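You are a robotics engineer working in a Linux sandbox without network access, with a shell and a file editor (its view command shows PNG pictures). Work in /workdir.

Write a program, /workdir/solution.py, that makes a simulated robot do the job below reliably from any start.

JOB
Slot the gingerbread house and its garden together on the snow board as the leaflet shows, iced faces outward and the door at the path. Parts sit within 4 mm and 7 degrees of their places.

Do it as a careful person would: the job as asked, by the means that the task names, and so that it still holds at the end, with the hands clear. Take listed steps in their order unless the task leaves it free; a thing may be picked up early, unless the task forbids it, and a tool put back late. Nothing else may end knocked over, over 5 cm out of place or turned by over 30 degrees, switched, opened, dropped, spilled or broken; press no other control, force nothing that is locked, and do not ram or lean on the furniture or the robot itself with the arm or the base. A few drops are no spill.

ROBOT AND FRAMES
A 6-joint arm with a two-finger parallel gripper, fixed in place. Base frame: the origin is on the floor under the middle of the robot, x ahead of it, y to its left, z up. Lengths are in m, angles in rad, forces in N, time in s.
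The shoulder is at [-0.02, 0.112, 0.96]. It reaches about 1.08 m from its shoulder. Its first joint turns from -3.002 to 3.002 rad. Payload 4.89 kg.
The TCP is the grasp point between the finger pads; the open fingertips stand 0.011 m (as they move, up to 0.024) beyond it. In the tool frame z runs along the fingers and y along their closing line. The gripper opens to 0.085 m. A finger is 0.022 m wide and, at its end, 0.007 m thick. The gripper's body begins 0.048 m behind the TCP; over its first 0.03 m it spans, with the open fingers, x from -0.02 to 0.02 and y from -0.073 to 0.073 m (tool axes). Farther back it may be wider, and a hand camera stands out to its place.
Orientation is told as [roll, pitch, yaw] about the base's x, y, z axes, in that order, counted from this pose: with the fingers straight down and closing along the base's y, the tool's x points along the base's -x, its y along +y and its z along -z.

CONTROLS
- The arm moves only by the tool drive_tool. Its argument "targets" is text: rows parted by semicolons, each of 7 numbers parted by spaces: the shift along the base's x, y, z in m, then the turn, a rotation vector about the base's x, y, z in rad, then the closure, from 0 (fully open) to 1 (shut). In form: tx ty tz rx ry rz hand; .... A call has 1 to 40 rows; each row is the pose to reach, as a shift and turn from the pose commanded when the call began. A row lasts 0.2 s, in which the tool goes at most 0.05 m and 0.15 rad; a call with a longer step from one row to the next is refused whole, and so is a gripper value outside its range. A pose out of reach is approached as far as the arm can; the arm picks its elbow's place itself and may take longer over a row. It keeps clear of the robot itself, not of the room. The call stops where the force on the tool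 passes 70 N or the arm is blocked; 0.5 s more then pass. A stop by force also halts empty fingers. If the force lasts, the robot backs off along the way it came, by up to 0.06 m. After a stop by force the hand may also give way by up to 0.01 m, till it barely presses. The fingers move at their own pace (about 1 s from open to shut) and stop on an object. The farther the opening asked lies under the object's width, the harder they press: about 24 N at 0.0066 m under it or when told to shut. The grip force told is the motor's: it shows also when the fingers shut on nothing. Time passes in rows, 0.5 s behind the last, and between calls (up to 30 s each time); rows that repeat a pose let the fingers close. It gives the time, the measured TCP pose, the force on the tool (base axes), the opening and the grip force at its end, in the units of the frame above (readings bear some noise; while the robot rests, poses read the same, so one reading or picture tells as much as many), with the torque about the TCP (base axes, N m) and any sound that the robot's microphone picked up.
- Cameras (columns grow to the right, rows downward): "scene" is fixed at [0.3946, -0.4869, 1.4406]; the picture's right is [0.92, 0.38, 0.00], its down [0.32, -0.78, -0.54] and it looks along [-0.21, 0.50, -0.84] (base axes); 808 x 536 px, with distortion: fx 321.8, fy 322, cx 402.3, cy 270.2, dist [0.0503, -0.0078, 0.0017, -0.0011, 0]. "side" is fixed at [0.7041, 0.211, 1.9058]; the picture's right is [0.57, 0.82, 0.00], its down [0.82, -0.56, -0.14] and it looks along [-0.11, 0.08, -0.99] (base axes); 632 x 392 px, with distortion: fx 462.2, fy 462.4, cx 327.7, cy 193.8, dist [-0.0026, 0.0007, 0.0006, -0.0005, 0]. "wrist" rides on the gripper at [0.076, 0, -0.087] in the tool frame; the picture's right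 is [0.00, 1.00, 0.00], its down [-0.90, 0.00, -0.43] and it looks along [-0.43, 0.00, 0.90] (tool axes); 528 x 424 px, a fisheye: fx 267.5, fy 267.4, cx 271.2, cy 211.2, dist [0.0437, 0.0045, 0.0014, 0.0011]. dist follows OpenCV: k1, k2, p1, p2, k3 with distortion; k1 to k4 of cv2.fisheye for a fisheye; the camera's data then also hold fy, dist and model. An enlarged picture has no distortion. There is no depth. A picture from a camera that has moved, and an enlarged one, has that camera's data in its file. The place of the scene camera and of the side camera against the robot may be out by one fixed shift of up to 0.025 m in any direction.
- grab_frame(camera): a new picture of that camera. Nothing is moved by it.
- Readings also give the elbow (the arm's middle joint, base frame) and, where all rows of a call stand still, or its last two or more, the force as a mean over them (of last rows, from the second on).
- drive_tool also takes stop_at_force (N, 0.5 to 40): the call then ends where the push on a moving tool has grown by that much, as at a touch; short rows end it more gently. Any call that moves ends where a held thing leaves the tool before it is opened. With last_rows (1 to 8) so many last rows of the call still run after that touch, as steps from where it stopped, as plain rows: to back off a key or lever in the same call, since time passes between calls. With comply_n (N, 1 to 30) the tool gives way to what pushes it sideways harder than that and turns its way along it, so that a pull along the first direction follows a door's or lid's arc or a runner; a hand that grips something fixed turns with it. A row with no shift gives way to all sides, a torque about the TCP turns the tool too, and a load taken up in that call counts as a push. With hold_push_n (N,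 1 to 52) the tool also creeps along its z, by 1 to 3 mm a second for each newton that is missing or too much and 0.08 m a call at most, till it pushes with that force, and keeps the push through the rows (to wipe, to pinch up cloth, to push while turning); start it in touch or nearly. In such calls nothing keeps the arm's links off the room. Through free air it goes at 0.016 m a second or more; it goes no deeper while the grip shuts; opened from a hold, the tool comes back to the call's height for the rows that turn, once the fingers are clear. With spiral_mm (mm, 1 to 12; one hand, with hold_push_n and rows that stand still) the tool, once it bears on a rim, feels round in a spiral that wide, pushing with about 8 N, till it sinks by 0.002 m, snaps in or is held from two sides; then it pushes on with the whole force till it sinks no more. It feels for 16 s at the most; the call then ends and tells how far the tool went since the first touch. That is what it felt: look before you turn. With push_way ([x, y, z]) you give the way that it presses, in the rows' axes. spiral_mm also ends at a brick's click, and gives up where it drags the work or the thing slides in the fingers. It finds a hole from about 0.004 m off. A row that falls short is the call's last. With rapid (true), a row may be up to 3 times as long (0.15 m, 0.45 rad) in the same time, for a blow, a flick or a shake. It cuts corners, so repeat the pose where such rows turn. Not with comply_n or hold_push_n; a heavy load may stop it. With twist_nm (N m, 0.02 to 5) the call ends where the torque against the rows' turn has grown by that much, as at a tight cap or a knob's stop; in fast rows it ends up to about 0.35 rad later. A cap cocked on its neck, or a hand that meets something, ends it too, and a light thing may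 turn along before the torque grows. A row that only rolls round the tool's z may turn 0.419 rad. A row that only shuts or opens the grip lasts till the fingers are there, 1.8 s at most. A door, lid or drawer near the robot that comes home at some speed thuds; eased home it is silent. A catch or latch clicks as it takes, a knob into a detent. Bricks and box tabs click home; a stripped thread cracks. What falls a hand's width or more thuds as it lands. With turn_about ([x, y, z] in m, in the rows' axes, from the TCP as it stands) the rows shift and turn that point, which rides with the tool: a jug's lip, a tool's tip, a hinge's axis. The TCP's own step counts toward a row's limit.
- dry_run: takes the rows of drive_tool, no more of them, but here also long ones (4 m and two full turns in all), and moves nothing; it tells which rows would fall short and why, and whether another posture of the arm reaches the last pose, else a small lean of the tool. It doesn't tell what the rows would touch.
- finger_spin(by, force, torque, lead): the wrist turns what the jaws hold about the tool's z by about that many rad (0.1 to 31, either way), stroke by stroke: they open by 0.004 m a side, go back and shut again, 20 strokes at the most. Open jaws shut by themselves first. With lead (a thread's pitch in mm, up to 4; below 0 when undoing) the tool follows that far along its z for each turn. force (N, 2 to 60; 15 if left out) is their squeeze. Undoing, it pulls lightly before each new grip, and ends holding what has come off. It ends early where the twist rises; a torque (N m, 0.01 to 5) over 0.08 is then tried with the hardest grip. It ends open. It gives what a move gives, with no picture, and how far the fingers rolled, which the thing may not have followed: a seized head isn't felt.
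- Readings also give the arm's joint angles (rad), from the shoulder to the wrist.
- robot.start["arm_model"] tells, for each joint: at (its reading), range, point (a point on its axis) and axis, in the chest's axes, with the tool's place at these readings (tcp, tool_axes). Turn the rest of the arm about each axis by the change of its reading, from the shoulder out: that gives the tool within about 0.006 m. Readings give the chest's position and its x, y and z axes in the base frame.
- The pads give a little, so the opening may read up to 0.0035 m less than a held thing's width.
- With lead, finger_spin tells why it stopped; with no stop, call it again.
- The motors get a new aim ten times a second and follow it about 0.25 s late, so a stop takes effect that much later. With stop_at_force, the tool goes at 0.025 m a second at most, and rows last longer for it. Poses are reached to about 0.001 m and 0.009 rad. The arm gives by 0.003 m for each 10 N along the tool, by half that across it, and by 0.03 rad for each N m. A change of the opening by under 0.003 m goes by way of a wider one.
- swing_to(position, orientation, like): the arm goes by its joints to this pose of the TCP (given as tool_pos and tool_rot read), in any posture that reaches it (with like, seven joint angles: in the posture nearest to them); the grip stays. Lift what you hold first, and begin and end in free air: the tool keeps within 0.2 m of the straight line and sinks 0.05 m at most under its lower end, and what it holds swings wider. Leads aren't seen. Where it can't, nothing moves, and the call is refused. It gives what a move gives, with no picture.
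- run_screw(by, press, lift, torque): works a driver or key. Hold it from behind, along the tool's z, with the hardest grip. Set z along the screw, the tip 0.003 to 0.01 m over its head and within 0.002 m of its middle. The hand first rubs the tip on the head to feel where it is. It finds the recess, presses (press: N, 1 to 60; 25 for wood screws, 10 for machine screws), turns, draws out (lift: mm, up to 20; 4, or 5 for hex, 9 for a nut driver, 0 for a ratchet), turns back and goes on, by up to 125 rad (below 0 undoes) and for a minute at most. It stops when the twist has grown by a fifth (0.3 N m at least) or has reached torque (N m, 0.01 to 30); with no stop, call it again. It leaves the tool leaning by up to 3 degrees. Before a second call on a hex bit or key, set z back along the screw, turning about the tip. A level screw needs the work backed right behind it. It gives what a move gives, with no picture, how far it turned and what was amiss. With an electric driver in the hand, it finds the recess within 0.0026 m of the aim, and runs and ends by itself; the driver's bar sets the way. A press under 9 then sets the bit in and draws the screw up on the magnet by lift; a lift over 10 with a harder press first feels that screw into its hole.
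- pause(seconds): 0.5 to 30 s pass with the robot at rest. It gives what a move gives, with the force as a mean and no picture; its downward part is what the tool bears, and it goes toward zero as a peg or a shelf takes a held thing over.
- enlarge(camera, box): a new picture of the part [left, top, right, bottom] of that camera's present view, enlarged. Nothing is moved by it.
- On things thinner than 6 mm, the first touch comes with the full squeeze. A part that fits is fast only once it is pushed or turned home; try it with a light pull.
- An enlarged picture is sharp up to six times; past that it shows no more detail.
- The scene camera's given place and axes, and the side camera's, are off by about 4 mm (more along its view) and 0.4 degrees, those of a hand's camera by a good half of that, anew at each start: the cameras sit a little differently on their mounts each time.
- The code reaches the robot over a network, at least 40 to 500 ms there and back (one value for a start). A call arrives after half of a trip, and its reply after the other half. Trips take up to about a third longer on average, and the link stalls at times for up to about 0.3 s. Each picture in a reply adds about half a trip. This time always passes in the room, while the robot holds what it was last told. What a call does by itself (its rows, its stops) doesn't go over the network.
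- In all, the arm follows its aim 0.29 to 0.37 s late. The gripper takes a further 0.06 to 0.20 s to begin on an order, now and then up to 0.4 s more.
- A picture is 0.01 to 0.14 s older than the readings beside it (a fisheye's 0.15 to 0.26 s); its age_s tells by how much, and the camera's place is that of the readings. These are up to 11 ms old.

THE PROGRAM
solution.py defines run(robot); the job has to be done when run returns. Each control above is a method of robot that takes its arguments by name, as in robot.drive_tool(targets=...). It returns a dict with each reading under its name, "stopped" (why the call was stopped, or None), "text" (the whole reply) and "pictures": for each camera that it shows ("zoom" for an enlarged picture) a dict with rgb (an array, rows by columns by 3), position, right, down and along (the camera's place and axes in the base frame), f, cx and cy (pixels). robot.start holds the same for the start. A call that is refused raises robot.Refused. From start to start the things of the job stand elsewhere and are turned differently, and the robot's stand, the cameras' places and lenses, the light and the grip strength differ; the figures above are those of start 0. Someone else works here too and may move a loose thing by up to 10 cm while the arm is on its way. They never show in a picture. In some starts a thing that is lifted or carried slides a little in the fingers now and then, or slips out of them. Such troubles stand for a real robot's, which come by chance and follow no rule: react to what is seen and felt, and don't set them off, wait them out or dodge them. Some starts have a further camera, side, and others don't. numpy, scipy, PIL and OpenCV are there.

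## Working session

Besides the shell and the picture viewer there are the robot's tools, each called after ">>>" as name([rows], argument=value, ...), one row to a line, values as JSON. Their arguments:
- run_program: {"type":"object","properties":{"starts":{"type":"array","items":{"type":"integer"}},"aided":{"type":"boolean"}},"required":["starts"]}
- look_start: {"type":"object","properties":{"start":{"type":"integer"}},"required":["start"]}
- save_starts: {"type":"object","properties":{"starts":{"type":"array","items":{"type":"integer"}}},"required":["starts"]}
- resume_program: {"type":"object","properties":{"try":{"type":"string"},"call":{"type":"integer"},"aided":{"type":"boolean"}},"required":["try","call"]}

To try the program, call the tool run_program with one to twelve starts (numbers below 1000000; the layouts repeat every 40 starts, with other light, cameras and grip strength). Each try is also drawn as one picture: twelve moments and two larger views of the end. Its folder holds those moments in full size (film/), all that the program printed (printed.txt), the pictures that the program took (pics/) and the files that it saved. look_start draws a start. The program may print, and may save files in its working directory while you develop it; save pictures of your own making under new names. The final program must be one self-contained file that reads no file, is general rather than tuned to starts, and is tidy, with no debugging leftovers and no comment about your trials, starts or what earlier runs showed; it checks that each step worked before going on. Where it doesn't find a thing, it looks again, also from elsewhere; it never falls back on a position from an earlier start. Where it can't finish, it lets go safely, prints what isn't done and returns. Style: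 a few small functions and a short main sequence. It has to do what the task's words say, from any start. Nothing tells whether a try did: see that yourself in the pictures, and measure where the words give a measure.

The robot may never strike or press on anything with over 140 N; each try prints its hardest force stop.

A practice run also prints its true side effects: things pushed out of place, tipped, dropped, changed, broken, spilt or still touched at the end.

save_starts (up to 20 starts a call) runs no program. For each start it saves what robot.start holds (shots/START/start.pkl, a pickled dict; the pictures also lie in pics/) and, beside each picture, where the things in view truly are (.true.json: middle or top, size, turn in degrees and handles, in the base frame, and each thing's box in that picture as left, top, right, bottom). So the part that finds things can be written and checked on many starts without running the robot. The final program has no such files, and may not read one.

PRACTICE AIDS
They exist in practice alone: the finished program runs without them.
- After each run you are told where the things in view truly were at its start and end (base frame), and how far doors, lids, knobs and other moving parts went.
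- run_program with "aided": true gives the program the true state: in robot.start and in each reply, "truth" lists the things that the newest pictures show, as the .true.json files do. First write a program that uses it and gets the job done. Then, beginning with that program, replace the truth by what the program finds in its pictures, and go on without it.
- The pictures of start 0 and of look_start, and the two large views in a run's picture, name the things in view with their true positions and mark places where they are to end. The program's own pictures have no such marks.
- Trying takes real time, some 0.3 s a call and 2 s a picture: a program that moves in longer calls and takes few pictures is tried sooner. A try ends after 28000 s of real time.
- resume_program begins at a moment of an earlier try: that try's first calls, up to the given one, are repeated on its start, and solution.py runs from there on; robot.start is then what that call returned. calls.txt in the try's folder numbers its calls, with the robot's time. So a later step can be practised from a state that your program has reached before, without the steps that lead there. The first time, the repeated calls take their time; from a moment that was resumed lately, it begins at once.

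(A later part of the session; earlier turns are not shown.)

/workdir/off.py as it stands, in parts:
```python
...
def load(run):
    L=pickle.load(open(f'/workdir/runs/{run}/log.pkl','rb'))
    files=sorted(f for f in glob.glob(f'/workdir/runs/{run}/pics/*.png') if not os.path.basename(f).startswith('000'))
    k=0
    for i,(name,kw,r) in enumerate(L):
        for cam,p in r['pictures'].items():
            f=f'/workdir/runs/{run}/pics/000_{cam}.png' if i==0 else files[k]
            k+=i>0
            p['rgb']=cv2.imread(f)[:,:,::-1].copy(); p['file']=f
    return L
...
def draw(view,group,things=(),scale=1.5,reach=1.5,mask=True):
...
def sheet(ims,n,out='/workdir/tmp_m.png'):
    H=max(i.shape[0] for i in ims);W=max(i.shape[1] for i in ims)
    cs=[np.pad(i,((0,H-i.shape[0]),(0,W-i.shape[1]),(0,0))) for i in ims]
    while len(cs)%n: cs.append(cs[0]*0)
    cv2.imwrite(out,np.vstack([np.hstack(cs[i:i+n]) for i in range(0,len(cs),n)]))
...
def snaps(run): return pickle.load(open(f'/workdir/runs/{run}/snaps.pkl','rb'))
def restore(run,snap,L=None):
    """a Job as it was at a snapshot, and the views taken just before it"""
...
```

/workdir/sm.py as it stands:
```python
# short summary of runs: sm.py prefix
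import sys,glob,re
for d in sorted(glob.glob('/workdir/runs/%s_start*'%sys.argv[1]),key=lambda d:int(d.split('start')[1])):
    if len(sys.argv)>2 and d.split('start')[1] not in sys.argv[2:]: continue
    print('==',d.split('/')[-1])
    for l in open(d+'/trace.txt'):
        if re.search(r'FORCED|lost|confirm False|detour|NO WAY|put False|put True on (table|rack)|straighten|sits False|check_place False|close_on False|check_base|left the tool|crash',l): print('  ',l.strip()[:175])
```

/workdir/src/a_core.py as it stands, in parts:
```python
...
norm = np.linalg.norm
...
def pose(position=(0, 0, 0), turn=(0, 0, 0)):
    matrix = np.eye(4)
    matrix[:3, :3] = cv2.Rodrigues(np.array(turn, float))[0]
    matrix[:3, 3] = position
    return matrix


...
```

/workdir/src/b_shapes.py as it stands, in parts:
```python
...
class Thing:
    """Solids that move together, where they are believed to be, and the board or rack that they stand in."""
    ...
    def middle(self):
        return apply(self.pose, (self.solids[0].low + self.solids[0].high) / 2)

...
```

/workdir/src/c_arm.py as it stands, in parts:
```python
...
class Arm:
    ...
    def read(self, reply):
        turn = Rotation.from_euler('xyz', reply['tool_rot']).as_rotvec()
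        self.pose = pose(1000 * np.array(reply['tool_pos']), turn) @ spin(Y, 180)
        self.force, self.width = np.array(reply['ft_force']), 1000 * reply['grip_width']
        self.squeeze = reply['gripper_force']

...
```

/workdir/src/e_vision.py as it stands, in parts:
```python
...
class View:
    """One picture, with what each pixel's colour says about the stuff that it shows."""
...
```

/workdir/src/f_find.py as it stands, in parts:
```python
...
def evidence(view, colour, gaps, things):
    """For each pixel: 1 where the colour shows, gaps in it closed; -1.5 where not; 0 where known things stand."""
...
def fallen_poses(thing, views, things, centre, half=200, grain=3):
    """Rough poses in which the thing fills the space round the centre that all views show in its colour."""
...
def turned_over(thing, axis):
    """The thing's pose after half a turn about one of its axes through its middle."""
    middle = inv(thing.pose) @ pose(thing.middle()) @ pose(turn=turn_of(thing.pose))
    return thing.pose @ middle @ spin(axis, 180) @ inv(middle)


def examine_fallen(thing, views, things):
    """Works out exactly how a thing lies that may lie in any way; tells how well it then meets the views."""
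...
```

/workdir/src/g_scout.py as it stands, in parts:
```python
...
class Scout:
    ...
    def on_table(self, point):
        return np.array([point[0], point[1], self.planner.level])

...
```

>>> run_program(starts=[0,1,4,6,7,8], aided=true)

```text
start 0: the program ran to its end; ended at 1024 s after 432 calls; force stops 0; side effects: none; picture: runs/020_start0/film.png
truly, at the start (base frame, m): gingerbread side wall middle [0.69, 0.536, 0.782], turned -90.0 degrees; gingerbread door gable middle [0.74, 0.537, 0.801], turned -90.0 degrees; gingerbread roof panel middle [0.587, 0.762, 0.752], turned 35.0 degrees; gingerbread fence middle [0.59, 0.536, 0.767], turned -90.0 degrees; forked fir half middle [0.64, 0.536, 0.783], turned -90.0 degrees; red lollipop middle [0.504, 0.516, 0.746], turned 148.0 degrees; gingerbread side wall middle [0.679, 0.067, 0.782], turned -86.0 degrees; gingerbread window gable middle [0.729, 0.07, 0.801], turned -86.0 degrees; gingerbread roof panel middle [0.678, -0.165, 0.752], turned 33.0 degrees; gingerbread fence middle [0.58, 0.06, 0.767], turned -86.0 degrees; pointed fir half middle [0.63, 0.063, 0.785], turned -86.0 degrees; red lollipop middle [0.652, -0.027, 0.746], turned -152.0 degrees; peppermint stick middle [0.559, -0.127, 0.754], turned -13.0 degrees; grooved snow board middle [0.64, 0.3, 0.748], turned -90.0 degrees; biscuit rack middle [0.665, 0.536, 0.748], turned -90.0 degrees
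truly, at the end (base frame, m): gingerbread side wall middle [0.674, 0.364, 0.782], turned -180.0 degrees; gingerbread door gable middle [0.627, 0.322, 0.812], turned -91.0 degrees; gingerbread roof panel middle [0.675, 0.366, 0.841], turned 90.0 degrees; gingerbread fence middle [0.59, 0.536, 0.767], turned -90.0 degrees; forked fir half middle [0.63, 0.203, 0.783], turned -90.0 degrees; red lollipop middle [0.597, 0.355, 0.762], turned 178.0 degrees; gingerbread side wall middle [0.674, 0.28, 0.782], turned 0.0 degrees; gingerbread window gable middle [0.721, 0.322, 0.812], turned 90.0 degrees; gingerbread roof panel middle [0.673, 0.278, 0.841], turned -90.0 degrees; gingerbread fence middle [0.58, 0.06, 0.767], turned -86.0 degrees; pointed fir half middle [0.631, 0.203, 0.796], turned 180.0 degrees; red lollipop middle [0.652, -0.027, 0.746], turned -152.0 degrees; peppermint stick middle [0.673, 0.322, 0.874], turned -90.0 degrees; grooved snow board middle [0.64, 0.3, 0.748], turned -90.0 degrees; biscuit rack middle [0.665, 0.536, 0.748], turned -90.0 degrees; biscuit rack middle [0.654, 0.065, 0.748], turned -86.0 degrees
drops {'pointed fir': [0, 0.6405602057250883, False], 'lollipop': [0, 0.5194676634873322, False]}
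[280] held thing FORCED DROP pointed fir [533.  208.1 885. ]
[301] lost found pointed fir [492.4 201.6 780.6] yaw -174.2 z-axis [-0.1   0.99  0.01] y-axis [-0.   -0.01  1.  ] belief-true [ 0.4 -0.4  0.6] tilt 0 cpu 10
[347] held thing FORCED DROP lollipop [530.6 440.5 840.7]
[368] lost found lollipop [548.1 380.2 766.1] yaw -72.3 z-axis [ 0.3  -0.93  0.19] y-axis [0.95 0.3  0.  ] belief-true [-23.4  15.5   0.5] tilt 81 cpu 21
[420] lost found lollipop [578.7 359.9 765.9] yaw 167.3 z-axis [-0.96  0.22  0.16] y-axis [-0.22 -0.98 -0.01] belief-true [ 0.5 -0.1  0.8] tilt 81 cpu 29
Stopped, because the lollipop does not go into its place.
Not done: lollipop, lollipop, fence, fence

start 1: the program ran to its end; ended at 188 s after 85 calls; force stops 0; side effects: none; picture: runs/020_start1/film.png
truly, at the start (base frame, m): gingerbread side wall middle [0.763, 0.533, 0.782], turned -94.0 degrees; gingerbread door gable middle [0.813, 0.53, 0.801], turned -94.0 degrees; gingerbread roof panel middle [0.706, 0.734, 0.752], turned -20.0 degrees; gingerbread fence middle [0.664, 0.54, 0.767], turned -94.0 degrees; forked fir half middle [0.714, 0.537, 0.783], turned -94.0 degrees; red lollipop middle [0.626, 0.578, 0.746], turned 33.0 degrees; gingerbread side wall middle [0.655, 0.063, 0.782], turned -86.0 degrees; gingerbread window gable middle [0.705, 0.067, 0.801], turned -86.0 degrees; gingerbread roof panel middle [0.788, -0.132, 0.752], turned -77.0 degrees; gingerbread fence middle [0.555, 0.056, 0.767], turned -86.0 degrees; pointed fir half middle [0.605, 0.06, 0.785], turned -86.0 degrees; red lollipop middle [0.672, -0.079, 0.746], turned -156.0 degrees; peppermint stick middle [0.531, -0.099, 0.754], turned -12.0 degrees
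truly, at the end (base frame, m): gingerbread side wall middle [0.488, 0.3, 0.743], turned 90.0 degrees; gingerbread door gable middle [0.818, 0.531, 0.801], turned -94.0 degrees; gingerbread roof panel middle [0.706, 0.734, 0.752], turned -20.0 degrees; gingerbread fence middle [0.664, 0.54, 0.767], turned -94.0 degrees; forked fir half middle [0.714, 0.537, 0.783], turned -94.0 degrees; red lollipop middle [0.626, 0.578, 0.746], turned 33.0 degrees; gingerbread side wall middle [0.655, 0.063, 0.782], turned -86.0 degrees; gingerbread window gable middle [0.705, 0.067, 0.801], turned -86.0 degrees; gingerbread roof panel middle [0.788, -0.132, 0.752], turned -77.0 degrees; gingerbread fence middle [0.555, 0.056, 0.767], turned -86.0 degrees; pointed fir half middle [0.605, 0.06, 0.785], turned -86.0 degrees; red lollipop middle [0.672, -0.079, 0.746], turned -156.0 degrees; peppermint stick middle [0.531, -0.099, 0.754], turned -12.0 degrees; grooved snow board middle [0.69, 0.3, 0.748], turned -90.0 degrees; biscuit rack middle [0.63, 0.062, 0.748], turned -86.0 degrees; wooden rest middle [0.531, -0.099, 0.747], turned -12.0 degrees
drops {'door gable': [0, 0.658216302697243, False], 'wall': [0, 0.6149700195854209, False]}
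[37] held thing FORCED DROP wall [740.4 437.2 942. ]
[59] lost found wall [761.6 462.7 760.2] yaw -46.9 z-axis [ 0. -0.  1.] y-axis [ 0.73  0.68 -0.  ] belief-true [-0.4 -0.3  1.2] tilt 90 cpu 16
[59] detour wall [761.6 462.7 760.2] yaw -46.9: lean 15>15 cpu 0.8
Stopped, because there is no free way to the wall.
Not done: wall, wall, window gable, door gable, roof, roof, stick, forked fir, pointed fir, lollipop, lollipop, fence, fence

start 4: the program ran to its end; ended at 779 s after 294 calls; force stops 0; side effects: none; picture: runs/020_start4/film.png
truly, at the start (base frame, m): gingerbread side wall middle [0.733, 0.587, 0.782], turned -85.0 degrees; gingerbread door gable middle [0.783, 0.591, 0.801], turned -85.0 degrees; gingerbread roof panel middle [0.741, 0.798, 0.752], turned 123.0 degrees; gingerbread fence middle [0.634, 0.578, 0.767], turned -85.0 degrees; forked fir half middle [0.683, 0.583, 0.783], turned -85.0 degrees; red lollipop middle [0.888, 0.597, 0.746], turned -113.0 degrees; gingerbread side wall middle [0.685, 0.112, 0.782], turned -92.0 degrees; gingerbread window gable middle [0.735, 0.11, 0.801], turned -92.0 degrees; gingerbread roof panel middle [0.958, -0.049, 0.752], turned 141.0 degrees; gingerbread fence middle [0.585, 0.115, 0.767], turned -92.0 degrees; pointed fir half middle [0.635, 0.113, 0.785], turned -92.0 degrees; red lollipop middle [0.575, 0.443, 0.746], turned 167.0 degrees; peppermint stick middle [0.655, -0.042, 0.754], turned 32.0 degrees; wooden rest middle [0.655, -0.042, 0.747], turned 32.0 degrees; biscuit rack middle [0.66, 0.112, 0.748], turned -92.0 degrees
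truly, at the end (base frame, m): gingerbread side wall middle [0.774, 0.414, 0.782], turned -180.0 degrees; gingerbread door gable middle [0.727, 0.373, 0.812], turned -90.0 degrees; gingerbread roof panel middle [0.739, 0.799, 0.752], turned 125.0 degrees; gingerbread fence middle [0.634, 0.578, 0.767], turned -85.0 degrees; forked fir half middle [0.683, 0.583, 0.783], turned -85.0 degrees; red lollipop middle [0.888, 0.597, 0.746], turned -113.0 degrees; gingerbread side wall middle [0.774, 0.33, 0.782], turned 0.0 degrees; gingerbread window gable middle [0.821, 0.373, 0.812], turned 90.0 degrees; gingerbread roof panel middle [0.958, -0.049, 0.752], turned 141.0 degrees; gingerbread fence middle [0.585, 0.115, 0.767], turned -92.0 degrees; pointed fir half middle [0.635, 0.113, 0.785], turned -92.0 degrees; red lollipop middle [0.575, 0.443, 0.746], turned 167.0 degrees; peppermint stick middle [0.655, -0.042, 0.754], turned 32.0 degrees; wooden rest middle [0.655, -0.042, 0.747], turned 32.0 degrees; biscuit rack middle [0.66, 0.112, 0.748], turned -92.0 degrees
drops {'roof': [0, 0.25781799684979334, False], 'stick': [0, 0.7747523682402228, False]}
[168] held thing FORCED DROP roof [737.6 792.1 827.9]
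Stopped, because the roof was not found again.
Not done: roof, roof, stick, forked fir, pointed fir, lollipop, lollipop, fence, fence

start 6: the program ran to its end; ended at 1206 s after 558 calls; force stops 0; side effects: none; picture: runs/020_start6/film.png
truly, at the start (base frame, m): gingerbread side wall middle [0.71, 0.437, 0.782], turned -87.0 degrees; gingerbread door gable middle [0.76, 0.44, 0.801], turned -87.0 degrees; gingerbread roof panel middle [0.645, 0.63, 0.752], turned -27.0 degrees; gingerbread fence middle [0.611, 0.432, 0.767], turned -87.0 degrees; forked fir half middle [0.66, 0.435, 0.783], turned -87.0 degrees; red lollipop middle [0.55, 0.346, 0.746], turned -20.0 degrees; gingerbread side wall middle [0.653, -0.031, 0.782], turned -91.0 degrees; gingerbread window gable middle [0.703, -0.032, 0.801], turned -91.0 degrees; gingerbread roof panel middle [0.845, -0.187, 0.752], turned 127.0 degrees; gingerbread fence middle [0.553, -0.029, 0.767], turned -91.0 degrees; pointed fir half middle [0.603, -0.03, 0.785], turned -91.0 degrees; red lollipop middle [0.823, -0.039, 0.746], turned -145.0 degrees; peppermint stick middle [0.563, -0.223, 0.754], turned -31.0 degrees; biscuit rack middle [0.628, -0.03, 0.748], turned -91.0 degrees; wooden rest middle [0.563, -0.223, 0.747], turned -31.0 degrees; grooved snow board middle [0.69, 0.2, 0.748], turned -90.0 degrees
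truly, at the end (base frame, m): gingerbread side wall middle [0.724, 0.264, 0.782], turned 180.0 degrees; gingerbread door gable middle [0.677, 0.222, 0.812], turned -90.0 degrees; gingerbread roof panel middle [0.724, 0.266, 0.841], turned 90.0 degrees; gingerbread fence middle [0.608, 0.297, 0.767], turned -90.0 degrees; forked fir half middle [0.68, 0.103, 0.783], turned -90.0 degrees; red lollipop middle [0.61, 0.247, 0.772], turned 14.0 degrees; gingerbread side wall middle [0.724, 0.18, 0.782], turned 0.0 degrees; gingerbread window gable middle [0.771, 0.222, 0.812], turned 90.0 degrees; gingerbread roof panel middle [0.725, 0.179, 0.841], turned -90.0 degrees; gingerbread fence middle [0.608, 0.147, 0.767], turned -90.0 degrees; pointed fir half middle [0.68, 0.103, 0.796], turned -180.0 degrees; red lollipop middle [0.608, 0.196, 0.772], turned -180.0 degrees; peppermint stick middle [0.725, 0.222, 0.874], turned -90.0 degrees; grooved snow board middle [0.69, 0.2, 0.748], turned -90.0 degrees; biscuit rack middle [0.628, -0.03, 0.748], turned -91.0 degrees; biscuit rack middle [0.685, 0.436, 0.748], turned -87.0 degrees
drops {'stick': [0, 0.6510085515365156, False], 'door gable': [0, 0.9008672799914385, False]}
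[125] held thing FORCED DROP door gable [687.6 249.6 998.9]
[145] lost found door gable [541.6 128.1 753.8] yaw 70.8 z-axis [ 0.15 -0.   -0.99] y-axis [ 0.93 -0.33  0.14] belief-true [0.6 0.1 0.8] tilt 82 cpu 17
[145] detour door gable [541.6 128.1 753.8] yaw 70.8: lean 23>15 cpu 2.4
[280] held thing FORCED DROP stick [657.4  39.7 922.4]
[302] lost found stick [658.3  41.4 763.6] yaw 158.3 z-axis [-0.93  0.37  0.01] y-axis [ 0. -0.  1.] belief-true [0.3 0.4 1.6] tilt 90 cpu 8
[442] straighten held thing True

start 7: the program ran to its end; ended at 1147 s after 542 calls; force stops 0; side effects: none; picture: runs/020_start7/film.png
truly, at the start (base frame, m): gingerbread side wall middle [0.667, 0.434, 0.782], turned -91.0 degrees; gingerbread door gable middle [0.717, 0.433, 0.801], turned -91.0 degrees; gingerbread roof panel middle [0.508, 0.634, 0.752], turned -135.0 degrees; gingerbread fence middle [0.567, 0.435, 0.767], turned -91.0 degrees; forked fir half middle [0.617, 0.434, 0.783], turned -91.0 degrees; red lollipop middle [0.432, 0.319, 0.746], turned 55.0 degrees; gingerbread side wall middle [0.62, -0.09, 0.782], turned -93.0 degrees; gingerbread window gable middle [0.67, -0.092, 0.801], turned -93.0 degrees; gingerbread roof panel middle [0.738, -0.316, 0.752], turned -51.0 degrees; gingerbread fence middle [0.52, -0.086, 0.767], turned -93.0 degrees; pointed fir half middle [0.57, -0.088, 0.785], turned -93.0 degrees; red lollipop middle [0.453, -0.121, 0.746], turned -34.0 degrees; peppermint stick middle [0.503, -0.271, 0.754], turned -16.0 degrees; biscuit rack middle [0.595, -0.089, 0.748], turned -93.0 degrees; wooden rest middle [0.503, -0.271, 0.747], turned -17.0 degrees; grooved snow board middle [0.59, 0.15, 0.748], turned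 -90.0 degrees
truly, at the end (base frame, m): gingerbread side wall middle [0.624, 0.214, 0.782], turned 180.0 degrees; gingerbread door gable middle [0.577, 0.172, 0.812], turned -90.0 degrees; gingerbread roof panel middle [0.625, 0.216, 0.841], turned 90.0 degrees; gingerbread fence middle [0.508, 0.247, 0.767], turned -90.0 degrees; forked fir half middle [0.58, 0.052, 0.783], turned -90.0 degrees; red lollipop middle [0.508, 0.198, 0.772], turned -92.0 degrees; gingerbread side wall middle [0.624, 0.13, 0.782], turned 0.0 degrees; gingerbread window gable middle [0.671, 0.172, 0.812], turned 90.0 degrees; gingerbread roof panel middle [0.624, 0.128, 0.841], turned -90.0 degrees; gingerbread fence middle [0.508, 0.098, 0.767], turned -90.0 degrees; pointed fir half middle [0.58, 0.053, 0.796], turned 0.0 degrees; red lollipop middle [0.507, 0.147, 0.772], turned 160.0 degrees; peppermint stick middle [0.624, 0.172, 0.874], turned 90.0 degrees; grooved snow board middle [0.59, 0.15, 0.748], turned -90.0 degrees; biscuit rack middle [0.595, -0.089, 0.748], turned -93.0 degrees; wooden rest middle [0.504, -0.271, 0.747], turned -17.0 degrees
drops {'pointed fir': [0, 0.5242095537330159, False], 'lollipop': [0, 0.7453974084633902, False]}
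[280] held thing FORCED DROP pointed fir [503.5  15.4 886.8]
[301] lost found pointed fir [501.5  15.1 796.2] yaw 105.7 z-axis [ 0.96  0.27 -0.  ] y-axis [0. 0. 1.] belief-true [0.5 0.1 0.2] tilt 0 cpu 9
[340] held thing FORCED DROP lollipop [430.2 198.5 813.7]
[359] lost found lollipop [396.1 117.4 749.4] yaw 67.3 z-axis [0.38 0.91 0.16] y-axis [-0.92  0.39  0.  ] belief-true [ 0.  -0.5  0.4] tilt 81 cpu 14
[432] straighten held thing True
[452] straighten held thing True

start 8: the program ran to its end; ended at 422 s after 183 calls; force stops 0; side effects: none; picture: runs/020_start8/film.png
truly, at the start (base frame, m): gingerbread side wall middle [0.62, 0.62, 0.782], turned -103.0 degrees; gingerbread door gable middle [0.669, 0.609, 0.801], turned -103.0 degrees; gingerbread roof panel middle [0.702, 0.825, 0.752], turned -53.0 degrees; gingerbread fence middle [0.523, 0.642, 0.767], turned -103.0 degrees; forked fir half middle [0.572, 0.631, 0.783], turned -103.0 degrees; red lollipop middle [0.428, 0.402, 0.746], turned -87.0 degrees; gingerbread side wall middle [0.663, 0.072, 0.782], turned -79.0 degrees; gingerbread window gable middle [0.712, 0.082, 0.801], turned -79.0 degrees; gingerbread roof panel middle [0.596, -0.134, 0.752], turned -175.0 degrees; gingerbread fence middle [0.565, 0.052, 0.767], turned -79.0 degrees; pointed fir half middle [0.614, 0.062, 0.785], turned -79.0 degrees; red lollipop middle [0.446, -0.065, 0.746], turned 19.0 degrees; peppermint stick middle [0.438, 0.029, 0.754], turned -25.0 degrees; grooved snow board middle [0.59, 0.35, 0.748], turned -90.0 degrees; wooden rest middle [0.438, 0.029, 0.747], turned -25.0 degrees; biscuit rack middle [0.638, 0.067, 0.748], turned -79.0 degrees
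truly, at the end (base frame, m): gingerbread side wall middle [0.623, 0.414, 0.782], turned 180.0 degrees; gingerbread door gable middle [0.669, 0.609, 0.801], turned -103.0 degrees; gingerbread roof panel middle [0.702, 0.825, 0.752], turned -53.0 degrees; gingerbread fence middle [0.523, 0.642, 0.767], turned -103.0 degrees; forked fir half middle [0.572, 0.631, 0.783], turned -103.0 degrees; red lollipop middle [0.428, 0.402, 0.746], turned -87.0 degrees; gingerbread side wall middle [0.624, 0.33, 0.782], turned 0.0 degrees; gingerbread window gable middle [0.392, 0.502, 0.743], turned -90.0 degrees; gingerbread roof panel middle [0.596, -0.134, 0.752], turned -175.0 degrees; gingerbread fence middle [0.565, 0.052, 0.767], turned -79.0 degrees; pointed fir half middle [0.614, 0.062, 0.785], turned -79.0 degrees; red lollipop middle [0.446, -0.065, 0.746], turned 19.0 degrees; peppermint stick middle [0.438, 0.029, 0.754], turned -25.0 degrees; biscuit rack middle [0.596, 0.626, 0.748], turned -103.0 degrees; grooved snow board middle [0.59, 0.35, 0.748], turned -90.0 degrees
drops {'fence': [1, 0.6417119193570598, False], 'window gable': [0, 0.4348627751419468, False]}
[41] drive_tool STOPPED row 10: the held thing left the tool; the command [] [0.4, -0.1, -0.7]
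[61] lost found wall [620.7 416.1 793.2] yaw -27.7 z-axis [-0.47 -0.89 -0.  ] y-axis [ 0. -0.  1.] belief-true [-0.3  0.1  0.2] tilt 0 cpu 16
[136] held thing FORCED DROP window gable [695.7 179.8 927. ]
[156] lost found window gable [654.  216.  759.5] yaw -123.3 z-axis [-0. -0. -1.] y-axis [-0.84  0.55  0.  ] belief-true [0.  0.  0.5] tilt 90 cpu 16
[156] detour window gable [654.  216.  759.5] yaw -123.3: lean 0>0 cpu 0.9
Stopped, because there is no free way to the window gable.
Not done: window gable, door gable, roof, roof, stick, forked fir, pointed fir, lollipop, lollipop, fence, fence
```

```bash
cd /workdir && python sm.py 020 1 4 8 0; tail -5 runs/020_start1/trace.txt | cut -c1-170;  tail -3 runs/020_start8/trace.txt | cut -c1-170; awk '/\[368 /{c++} c>=1' runs/020_start0/trace.txt | cut -c1-170 | grep -v "track\|showing" | head -40
```

```text
== 020_start0
   [280 t600] held thing FORCED DROP pointed fir [533.  208.1 885. ]
   [301 t655] lost found pointed fir [492.4 201.6 780.6] yaw -174.2 z-axis [-0.1   0.99  0.01] y-axis [-0.   -0.01  1.  ] belief-true [ 0.4 -0.4  0.6] tilt 0 cpu 10
   [347 t759] held thing FORCED DROP lollipop [530.6 440.5 840.7]
   [368 t819] lost found lollipop [548.1 380.2 766.1] yaw -72.3 z-axis [ 0.3  -0.93  0.19] y-axis [0.95 0.3  0.  ] belief-true [-23.4  15.5   0.5] tilt 81 cpu 21
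   [420 t962] lost found lollipop [578.7 359.9 765.9] yaw 167.3 z-axis [-0.96  0.22  0.16] y-axis [-0.22 -0.98 -0.01] belief-true [ 0.5 -0.1  0.8] tilt 81 cpu 29
   [429 t988] travel NO WAY to [554. 332. 893.] from [575. 361. 808.]
   [429 t988] travel NO WAY to [470. 300. 826.] from [575. 361. 808.]
   [429 t988] travel NO WAY to [470. 300. 826.] from [575. 361. 808.]
   [429 t988] travel NO WAY to [470. 300. 826.] from [575. 361. 808.]
   [429 t988] travel NO WAY to [554. 332. 893.] from [575. 361. 808.]
   [429 t988] travel NO WAY to [554. 332. 893.] from [575. 361. 808.]
   [429 t988] travel NO WAY to [470. 300. 826.] from [575. 361. 808.]
   [429 t988] travel NO WAY to [470. 300. 826.] from [575. 361. 808.]
   [429 t988] travel NO WAY to [554. 332. 893.] from [575. 361. 808.]
   [429 t988] travel NO WAY to [554. 332. 893.] from [575. 361. 808.]
   [429 t988] travel NO WAY to [470. 300. 826.] from [575. 361. 808.]
   [429 t988] travel NO WAY to [470. 300. 826.] from [575. 361. 808.]
   [429 t988] travel NO WAY to [554. 332. 893.] from [575. 361. 808.]
   [429 t988] travel NO WAY to [470. 300. 826.] from [575. 361. 808.]
   [429 t988] travel NO WAY to [470. 300. 826.] from [575. 361. 808.]
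   [429 t988] travel NO WAY to [554. 332. 893.] from [575. 361. 808.]
   [429 t988] travel NO WAY to [554. 332. 893.] from [575. 361. 808.]
   [429 t988] travel NO WAY to [470. 300. 826.] from [575. 361. 808.]
   [429 t988] travel NO WAY to [554. 332. 893.] from [575. 361. 808.]
   [429 t988] travel NO WAY to [554. 332. 893.] from [575. 361. 808.]
   [429 t988] travel NO WAY to [554. 332. 823.] from [575. 361. 808.]
   [429 t988] travel NO WAY to [554. 332. 893.] from [575. 361. 808.]
   [429 t988] travel NO WAY to [554. 332. 893.] from [575. 361. 808.]
   [429 t988] put False on board
   [429 t988] travel NO WAY to [464. 300. 855.] from [575. 361. 808.]
   [429 t988] travel NO WAY to [470. 300. 826.] from [575. 361. 808.]
   [429 t988] travel NO WAY to [464. 300. 855.] from [575. 361. 808.]
   [429 t988] travel NO WAY to [470. 300. 826.] from [575. 361. 808.]
   [429 t988] travel NO WAY to [464. 300. 855.] from [575. 361. 808.]
   [429 t988] travel NO WAY to [470. 300. 826.] from [575. 361. 808.]
   [429 t988] travel NO WAY to [464. 300. 855.] from [575. 361. 808.]
   [429 t988] travel NO WAY to [464. 300. 855.] from [575. 361. 808.]
   [429 t988] travel NO WAY to [470. 300. 826.] from [575. 361. 808.]
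   [429 t988] travel NO WAY to [470. 300. 826.] from [575. 361. 808.]
   [429 t988] travel NO WAY to [464. 300. 855.] from [575. 361. 808.]
   [429 t988] travel NO WAY to [470. 300. 826.] from [575. 361. 808.]
   [429 t988] travel NO WAY to [464. 300. 855.] from [575. 361. 808.]
   [429 t988] travel NO WAY to [464. 300. 785.] from [575. 361. 808.]
   [429 t988] travel NO WAY to [470. 300. 826.] from [575. 361. 808.]
   [429 t988] travel NO WAY to [464. 300. 855.] from [575. 361. 808.]
   [429 t988] travel NO WAY to [470. 300. 826.] from [575. 361. 808.]
   [429 t988] travel NO WAY to [464. 300. 855.] from [575. 361. 808.]
   [429 t988] travel NO WAY to [470. 300. 826.] from [575. 361. 808.]
   [429 t988] travel NO WAY to [464. 300. 855.] from [575. 361. 808.]
   [429 t988] travel NO WAY to [470. 300. 826.] from [575. 361. 808.]
   [429 t988] travel NO WAY to [470. 300. 826.] from [575. 361. 808.]
   [429 t988] travel NO WAY to [464. 300. 855.] from [575. 361. 808.]
   [429 t988] travel NO WAY to [464. 300. 855.] from [575. 361. 808.]
   [429 t988] travel NO WAY to [470. 300. 826.] from [575. 361. 808.]
   [429 t988] travel NO WAY to [464. 300. 855.] from [575. 361. 808.]
   [429 t988] travel NO WAY to [470. 300. 826.] from [575. 361. 808.]
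   [429 t988] put False on table
   [429 t988] travel NO WAY to [472. 300. 855.] from [575. 361. 808.]
   [429 t988] travel NO WAY to [470. 300. 826.] from [575. 361. 808.]
   [429 t988] travel NO WAY to [472. 300. 855.] from [575. 361. 808.]
   [429 t988] travel NO WAY to [470. 300. 826.] from [575. 361. 808.]
   [429 t988] travel NO WAY to [472. 300. 855.] from [575. 361. 808.]
   [429 t988] travel NO WAY to [470. 300. 826.] from [575. 361. 808.]
   [429 t988] travel NO WAY to [472. 300. 855.] from [575. 361. 808.]
   [429 t988] travel NO WAY to [472. 300. 785.] from [575. 361. 808.]
   [429 t988] travel NO WAY to [470. 300. 826.] from [575. 361. 808.]
   [429 t988] travel NO WAY to [472. 300. 855.] from [575. 361. 808.]
   [429 t988] travel NO WAY to [470. 300. 826.] from [575. 361. 808.]
   [429 t988] travel NO WAY to [472. 300. 855.] from [575. 361. 808.]
   [429 t988] travel NO WAY to [470. 300. 826.] from [575. 361. 808.]
   [429 t988] travel NO WAY to [472. 300. 855.] from [575. 361. 808.]
   [429 t988] travel NO WAY to [470. 300. 826.] from [575. 361. 808.]
   [429 t988] travel NO WAY to [472. 300. 855.] from [575. 361. 808.]
   [429 t988] travel NO WAY to [472. 300. 855.] from [575. 361. 808.]
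   [429 t988] travel NO WAY to [470. 300. 826.] from [575. 361. 808.]
   [429 t988] travel NO WAY to [470. 300. 826.] from [575. 361. 808.]
   [429 t988] travel NO WAY to [472. 300. 855.] from [575. 361. 808.]
   [429 t988] travel NO WAY to [470. 300. 826.] from [575. 361. 808.]
   [429 t988] travel NO WAY to [470. 300. 826.] from [575. 361. 808.]
   [429 t988] travel NO WAY to [472. 300. 855.] from [575. 361. 808.]
   [429 t988] travel NO WAY to [472. 300. 855.] from [575. 361. 808.]
   [429 t988] travel NO WAY to [470. 300. 826.] from [575. 361. 808.]
   [429 t988] put False on table
   [429 t988] travel NO WAY to [464. 300. 855.] from [575. 361. 808.]
   [429 t988] travel NO WAY to [470. 300. 826.] from [575. 361. 808.]
   [429 t988] travel NO WAY to [464. 300. 855.] from [575. 361. 808.]
   [429 t988] travel NO WAY to [470. 300. 826.] from [575. 361. 808.]
   [429 t988] travel NO WAY to [464. 300. 855.] from [575. 361. 808.]
   [429 t988] travel NO WAY to [470. 300. 826.] from [575. 361. 808.]
   [429 t988] travel NO WAY to [464. 300. 855.] from [575. 361. 808.]
   [429 t988] travel NO WAY to [464. 300. 855.] from [575. 361. 808.]
   [429 t988] travel NO WAY to [470. 300. 826.] from [575. 361. 808.]
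   [429 t988] travel NO WAY to [470. 300. 826.] from [575. 361. 808.]
   [429 t988] travel NO WAY to [464. 300. 855.] from [575. 361. 808.]
   [429 t988] travel NO WAY to [470. 300. 826.] from [575. 361. 808.]
   [429 t988] travel NO WAY to [464. 300. 855.] from [575. 361. 808.]
   [429 t988] travel NO WAY to [464. 300. 785.] from [575. 361. 808.]
   [429 t988] travel NO WAY to [470. 300. 826.] from [575. 361. 808.]
   [429 t988] travel NO WAY to [464. 300. 855.] from [575. 361. 808.]
   [429 t988] travel NO WAY to [470. 300. 826.] from [575. 361. 808.]
   [429 t988] travel NO WAY to [464. 300. 855.] from [575. 361. 808.]
   [429 t988] travel NO WAY to [470. 300. 826.] from [575. 361. 808.]
   [429 t988] travel NO WAY to [464. 300. 855.] from [575. 361. 808.]
   [429 t988] travel NO WAY to [470. 300. 826.] from [575. 361. 808.]
   [429 t988] travel NO WAY to [470. 300. 826.] from [575. 361. 808.]
   [429 t988] travel NO WAY to [464. 300. 855.] from [575. 361. 808.]
   [429 t988] travel NO WAY to [464. 300. 855.] from [575. 361. 808.]
   [429 t988] travel NO WAY to [470. 300. 826.] from [575. 361. 808.]
   [429 t988] travel NO WAY to [464. 300. 855.] from [575. 361. 808.]
   [429 t988] travel NO WAY to [470. 300. 826.] from [575. 361. 808.]
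   [429 t988] put False on table
   [429 t988] travel NO WAY to [472. 300. 855.] from [575. 361. 808.]
   [429 t988] travel NO WAY to [470. 300. 826.] from [575. 361. 808.]
   [429 t988] travel NO WAY to [472. 300. 855.] from [575. 361. 808.]
   [429 t988] travel NO WAY to [470. 300. 826.] from [575. 361. 808.]
   [429 t988] travel NO WAY to [472. 300. 855.] from [575. 361. 808.]
   [429 t988] travel NO WAY to [470. 300. 826.] from [575. 361. 808.]
   [429 t988] travel NO WAY to [472. 300. 855.] from [575. 361. 808.]
   [429 t988] travel NO WAY to [472. 300. 785.] from [575. 361. 808.]
   [429 t988] travel NO WAY to [470. 300. 826.] from [575. 361. 808.]
   [429 t988] travel NO WAY to [472. 300. 855.] from [575. 361. 808.]
   [429 t988] travel NO WAY to [470. 300. 826.] from [575. 361. 808.]
   [429 t988] travel NO WAY to [472. 300. 855.] from [575. 361. 808.]
   [429 t988] travel NO WAY to [470. 300. 826.] from [575. 361. 808.]
   [429 t988] travel NO WAY to [472. 300. 855.] from [575. 361. 808.]
   [429 t988] travel NO WAY to [470. 300. 826.] from [575. 361. 808.]
   [429 t988] travel NO WAY to [472. 300. 855.] from [575. 361. 808.]
   [429 t988] travel NO WAY to [472. 300. 855.] from [575. 361. 808.]
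   [429 t988] travel NO WAY to [470. 300. 826.] from [575. 361. 808.]
   [429 t988] travel NO WAY to [470. 300. 826.] from [575. 361. 808.]
   [429 t988] travel NO WAY to [472. 300. 855.] from [575. 361. 808.]
   [429 t988] travel NO WAY to [470. 300. 826.] from [575. 361. 808.]
   [429 t988] travel NO WAY to [470. 300. 826.] from [575. 361. 808.]
   [429 t988] travel NO WAY to [472. 300. 855.] from [575. 361. 808.]
   [429 t988] travel NO WAY to [472. 300. 855.] from [575. 361. 808.]
   [429 t988] travel NO WAY to [470. 300. 826.] from [575. 361. 808.]
   [429 t988] put False on table
== 020_start1
   [37 t77] held thing FORCED DROP wall [740.4 437.2 942. ]
   [59 t139] lost found wall [761.6 462.7 760.2] yaw -46.9 z-axis [ 0. -0.  1.] y-axis [ 0.73  0.68 -0.  ] belief-true [-0.4 -0.3  1.2] tilt 90 cpu 16
   [59 t139] detour wall [761.6 462.7 760.2] yaw -46.9: lean 15>15 cpu 0.8
   [83 t181] put True on table
   [84 t184] travel NO WAY to [427. 375. 743.] from [487. 268. 802.]
== 020_start4
   [168 t341] held thing FORCED DROP roof [737.6 792.1 827.9]
   [239 t596] confirm False roof [748.6 359.3 813.7] yaw -90.1 belief-true [  17.5 -439.7   58.7] tilt 0
   [254 t639] confirm False roof [658.3 113.5 784.5] yaw -2.2 belief-true [-299.8  162.5   24. ] tilt 0
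== 020_start8
   [41 t91] drive_tool STOPPED row 10: the held thing left the tool; the command [] [0.4, -0.1, -0.7]
   [61 t155] lost found wall [620.7 416.1 793.2] yaw -27.7 z-axis [-0.47 -0.89 -0.  ] y-axis [ 0. -0.  1.] belief-true [-0.3  0.1  0.2] tilt 0 cpu 16
   [136 t314] held thing FORCED DROP window gable [695.7 179.8 927. ]
   [156 t371] lost found window gable [654.  216.  759.5] yaw -123.3 z-axis [-0. -0. -1.] y-axis [-0.84  0.55  0.  ] belief-true [0.  0.  0.5] tilt 90 cpu 16
   [156 t371] detour window gable [654.  216.  759.5] yaw -123.3: lean 0>0 cpu 0.9
   [181 t415] put True on table
   [182 t417] travel NO WAY to [305. 484. 743.] from [361. 543. 810.]
[81 t176] sits True [ 0.08 -0.14  0.74] [ 0.17 -0.04 -0.13] belief-true [-0.5  0.3  0.3] tilt 90
[83 t181] put True on table
[83 t181] inspect False
[83 t181] direct wall [487.4 300.2 743.5] yaw 89.9: lean 90>60 cpu 0.9
[84 t184] travel NO WAY to [427. 375. 743.] from [487. 268. 802.]
[181 t415] inspect False
[181 t415] direct window gable [392.  500.5 743.3] yaw -90.0: lean 90>0 cpu 0.1
[182 t417] travel NO WAY to [305. 484. 743.] from [361. 543. 810.]
[368 t819] confirm True lollipop [548.1 380.2 766.1] yaw -72.3 belief-true [-23.4  15.5   0.5] tilt 81
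[368 t819] lost found lollipop [548.1 380.2 766.1] yaw -72.3 z-axis [ 0.3  -0.93  0.19] y-axis [0.95 0.3  0.  ] belief-true [-23.4  15.5   0.5] tilt 81 cpu 21
[368 t819] inspect False
[368 t819] direct lollipop [548.1 380.2 766.1] yaw -72.3: lean 28>55 cpu 1.1
[371 t829] check_place True moved [ 1.   -0.12  0.3 ] [23.28  0.47 -4.54] belief-true [-16.   15.8  -0.3] tilt 81
[371 t829] inspect False
[371 t829] direct lollipop [548.1 379.7 765.2] yaw -96.0: lean 28>52 cpu 1.2
[373 t834] check_place True moved [ 0.77 -0.13  0.06] [ 0.16  0.34 -0.  ] belief-true [-16.1  15.6  -0.9] tilt 81
[377 t843] close_on True width 17.8 squeeze 14.2 force [-1.2  0.7  2.6]
[382 t852] follow lollipop met 0.21 2
[382 t852] check_hold met 0.21 moved [ 6.81  2.31 -9.49] [ 12.38 -11.65   2.08] w 17.8 sq 14.6 belief-true [ 10.1 -13.9 -13.6] tilt 79
[385 t859] follow lollipop met 0.41 2
[385 t859] check_hold met 0.41 moved [-0.16  0.01 -0.3 ] [-0.02  0.09 -0.01] w 17.8 sq 13.6 belief-true [-17.5  -7.8 -11.8] tilt 65
[391 t871] lower True at [0.68 0.01 8.24] [0.01 0.09 0.23] dF [ 0.4 -0.4 -1.5]
[392 t874] lower True at [-0.02 -0.29  0.74] [0.01 0.09 0.23] dF [-0.5 -0.1  0.6]
[394 t874] follow lollipop met 0.40 2
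[394 t874] check_hold met 0.40 moved [-0.08 -0.01 -0.  ] [-0.02  0.02 -0.02] w 17.8 sq 13.9 belief-true [-17.8  -6.9 -12.6] tilt 65
[394 t874] sits True [-0.09  0.04  0.76] [-0.01  0.06  0.26] belief-true [-17.8  -6.9 -12.6] tilt 65
[396 t879] put True on board
[402 t892] follow lollipop met 0.00 2
[404 t898] follow lollipop met 0.03 3
[420 t962] confirm True lollipop [578.7 359.9 765.9] yaw 167.3 belief-true [ 0.5 -0.1  0.8] tilt 81
[420 t962] lost found lollipop [578.7 359.9 765.9] yaw 167.3 z-axis [-0.96  0.22  0.16] y-axis [-0.22 -0.98 -0.01] belief-true [ 0.5 -0.1  0.8] tilt 81 cpu 29
[420 t962] inspect False
[420 t962] direct lollipop [578.7 359.9 765.9] yaw 167.3: lean 28>53 cpu 0.4
[425 t979] check_place True moved [0.94 0.31 0.49] [1.97 2.57 0.04] belief-true [-0.2 -0.9  0.8] tilt 81
[428 t986] close_on True width 18.0 squeeze 11.6 force [ 0.8 -0.1  0.2]
[429 t988] travel NO WAY to [554. 332. 893.] from [575. 361. 808.]
[429 t988] travel NO WAY to [470. 300. 826.] from [575. 361. 808.]
[429 t988] travel NO WAY to [470. 300. 826.] from [575. 361. 808.]
[429 t988] travel NO WAY to [470. 300. 826.] from [575. 361. 808.]
[429 t988] travel NO WAY to [554. 332. 893.] from [575. 361. 808.]
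[429 t988] travel NO WAY to [554. 332. 893.] from [575. 361. 808.]
[429 t988] travel NO WAY to [470. 300. 826.] from [575. 361. 808.]
[429 t988] travel NO WAY to [470. 300. 826.] from [575. 361. 808.]
[429 t988] travel NO WAY to [554. 332. 893.] from [575. 361. 808.]
[429 t988] travel NO WAY to [554. 332. 893.] from [575. 361. 808.]
[429 t988] travel NO WAY to [470. 300. 826.] from [575. 361. 808.]
[429 t988] travel NO WAY to [470. 300. 826.] from [575. 361. 808.]
[429 t988] travel NO WAY to [554. 332. 893.] from [575. 361. 808.]
```

```bash
cd /workdir && sed -i "s/print('  ',l.strip()\[:175\])/out.append(l.strip()[:175])/; s/^    for l in open/    out=[]\n    for l in open/" sm.py && cat >> sm.py <<'E'
    last=None
    for l in out:
        k=l.split('] ')[1][:14]
        if k!=last: print('  ',l)
        last=k
E
cat > v3.py <<'E'
# raw pictures of the calls in a range: v3.py run:from-to ...
exec(open('off.py').read())
ims=[]
for a in sys.argv[1:]:
    run,c=a.split(':'); L=load(run); lo,hi=map(int,c.split('-'))
    for i in range(lo,hi+1):
        for p in L[i][2]['pictures'].values():
            if L[i][0]!='drive_tool':
                im=p['rgb'][:,:,::-1]; im=cv2.resize(im,None,fx=400/im.shape[1],fy=400/im.shape[1]); cv2.putText(im,str(i),(5,20),0,.7,(0,255,255),2); ims.append(im)
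sheet(ims,4)
E
python v3.py 020_start4:169-184 020_start0:350-368
```

```text
(no output)
```

View /workdir/tmp_m.png

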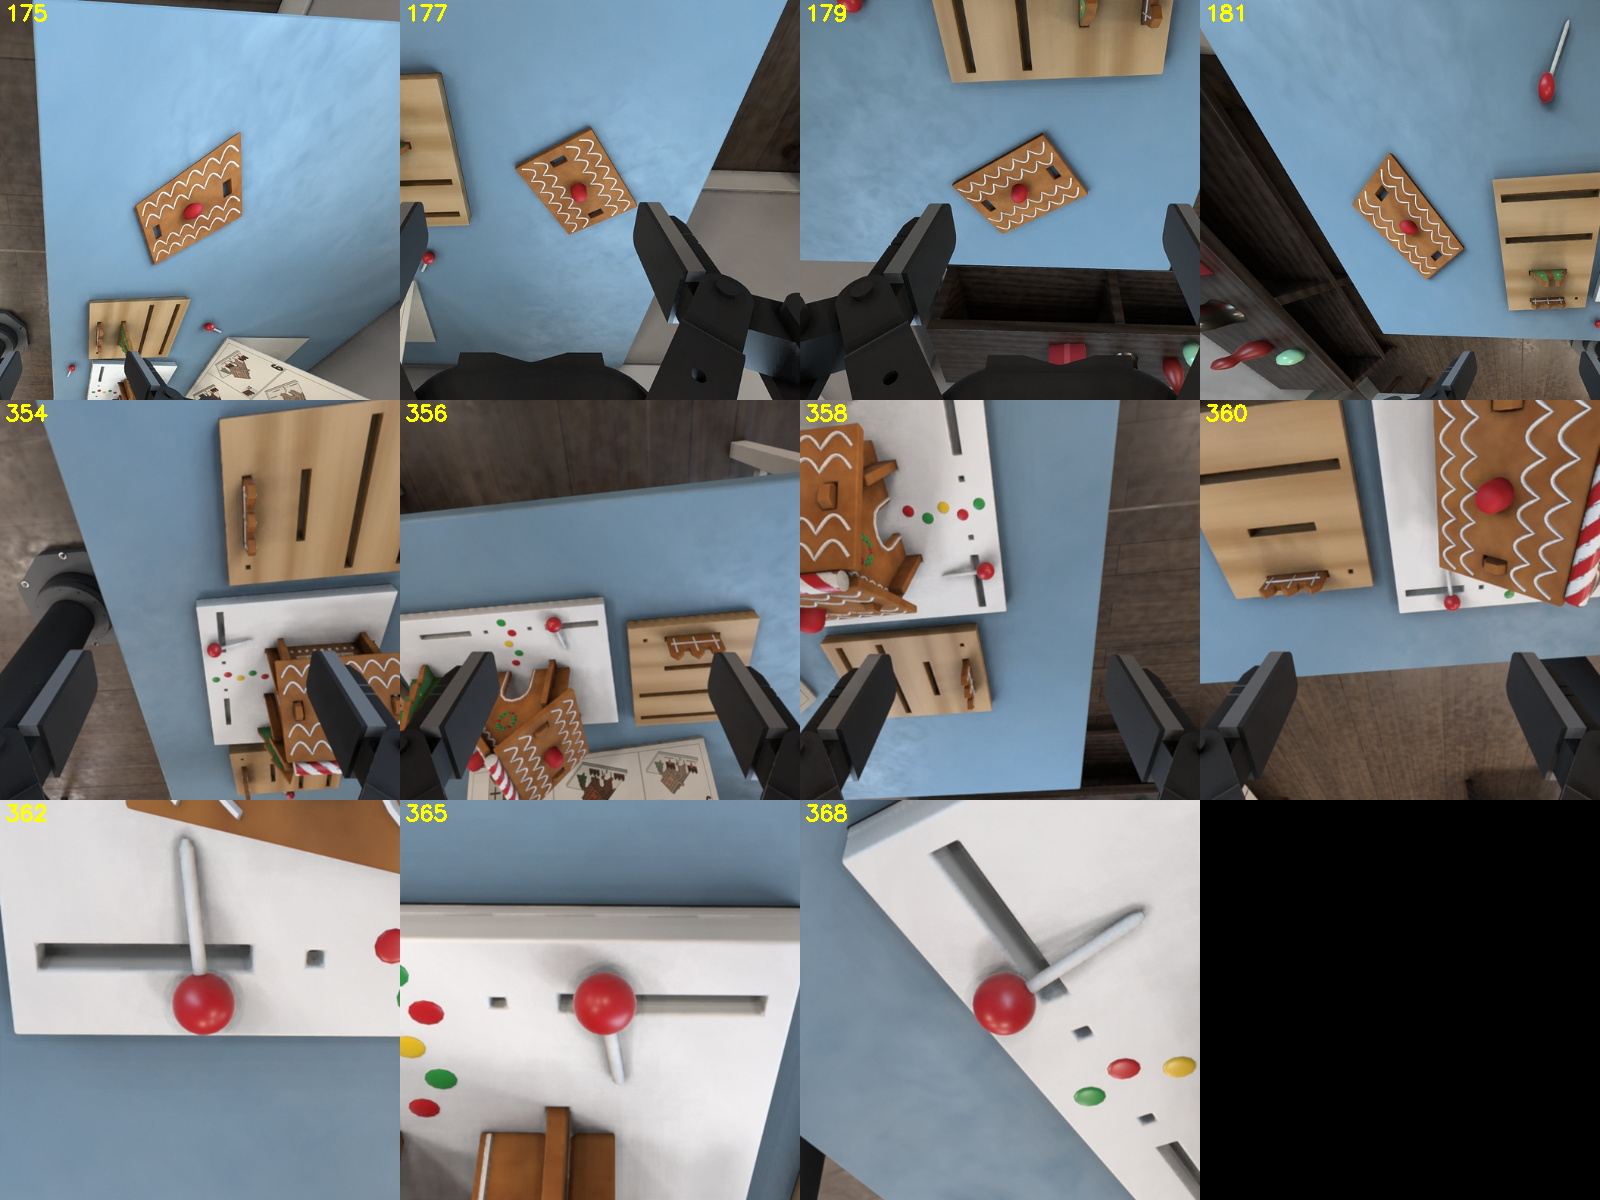

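```bash
cd /workdir && cat > t33.py <<'E'
# replays one round of relocate: t33.py run kind call call ...
exec(open('off.py').read())
run,kind=sys.argv[1:3]; calls=list(map(int,sys.argv[3:]))
L=load(run); sn=[s for s in snaps(run) if s['call']<calls[0]][-1]
job,_=restore(run,sn,L); V=[]
for c in calls:
    for name,kw,r in L[1:c+1]:
        if 'tool_pos' in r: job.arm.read(r)
    V.append(View(job.wrist,list(L[c][2]['pictures'].values())[0]))
i=max(i for i in range(calls[0]) if L[i][2].get('gripper_force',0)>1.5 and L[i][2]['grip_width']>0.005 and abs(L[i][2]['grip_width']-L[i-1][2].get('grip_width',0))<0.003)
centre=job.on_table(1000*np.array(L[i][2]['tool_pos']))
thing=job.held or min([t for t in job.things if t.kind==kind and t.base is not job.board],key=lambda t:norm(t.middle()-centre))
others=job.others(thing); t0=time.process_time()
rough=[Thing(thing.kind,w) for w in fallen_poses(thing,V,others,centre)]
print(run,thing.kind,centre,'cpu',time.process_time()-t0)
rivals=rough+[Thing(thing.kind, turned_over(f, axis)) for f in rough[:1] for axis in ((X, Y, Z) if thing.kind == 'roof' else [Z])]
for r in rough: print('  rough',r.middle(),r.pose[:3,2],r.pose[:3,1])
M=[examine_fallen(r,V,others) for r in rivals]
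for m,r in zip(M,rivals): print('  ',np.round(m,2),r.middle(),r.pose[:3,2],r.pose[:3,1])
m,best=max(zip(M,rivals),key=lambda p:p[0].hits*p[0].share)
ims=[draw(v,[best],others,scale=400/v.rgb.shape[1]) for v in V]
colour, gaps = {'stick': ('red', 16), 'lollipop': ('red', 5)}.get(thing.kind, ('biscuit', 6))
ims+=[cv2.resize(np.dstack([np.uint8((evidence(v,colour,gaps,others)+1.5)*100)]*3),(400,400)) for v in V]
sheet(ims,len(V))
E
python t33.py 020_start4 roof 175 177 179 181
```

```text
020_start4 roof [737.6  792.1  739.85] cpu 10.765893196
  rough [733.25 782.52 774.87] [ 0.09 -0.77 -0.64] [0.99 0.11 0.  ]
  rough [731.99 780.83 775.95] [-0.12  0.78  0.61] [ 0.99  0.15 -0.  ]
  rough [736.67 784.   774.82] [-0.01  0.77  0.64] [ 1.    0.01 -0.  ]
   [  0.16 153.  ] [732.71 783.09 773.88] [ 0.08 -0.74 -0.67] [ 0.99  0.16 -0.05]
   [  0.13 187.  ] [732.31 781.24 776.59] [-0.08  0.75  0.65] [ 0.99  0.14 -0.03]
   [  0.08 111.  ] [737.1  782.67 772.57] [-0.07  0.76  0.64] [1.   0.04 0.06]
   [  0.12 177.  ] [732.47 782.61 774.47] [-0.08  0.75  0.66] [-0.99 -0.13  0.03]
   [  0.11 170.  ] [732.95 782.31 774.35] [-0.08  0.74  0.67] [ 0.99  0.15 -0.05]
   [  0.16 159.  ] [732.64 782.77 774.25] [ 0.08 -0.74 -0.67] [-0.99 -0.15  0.05]
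```

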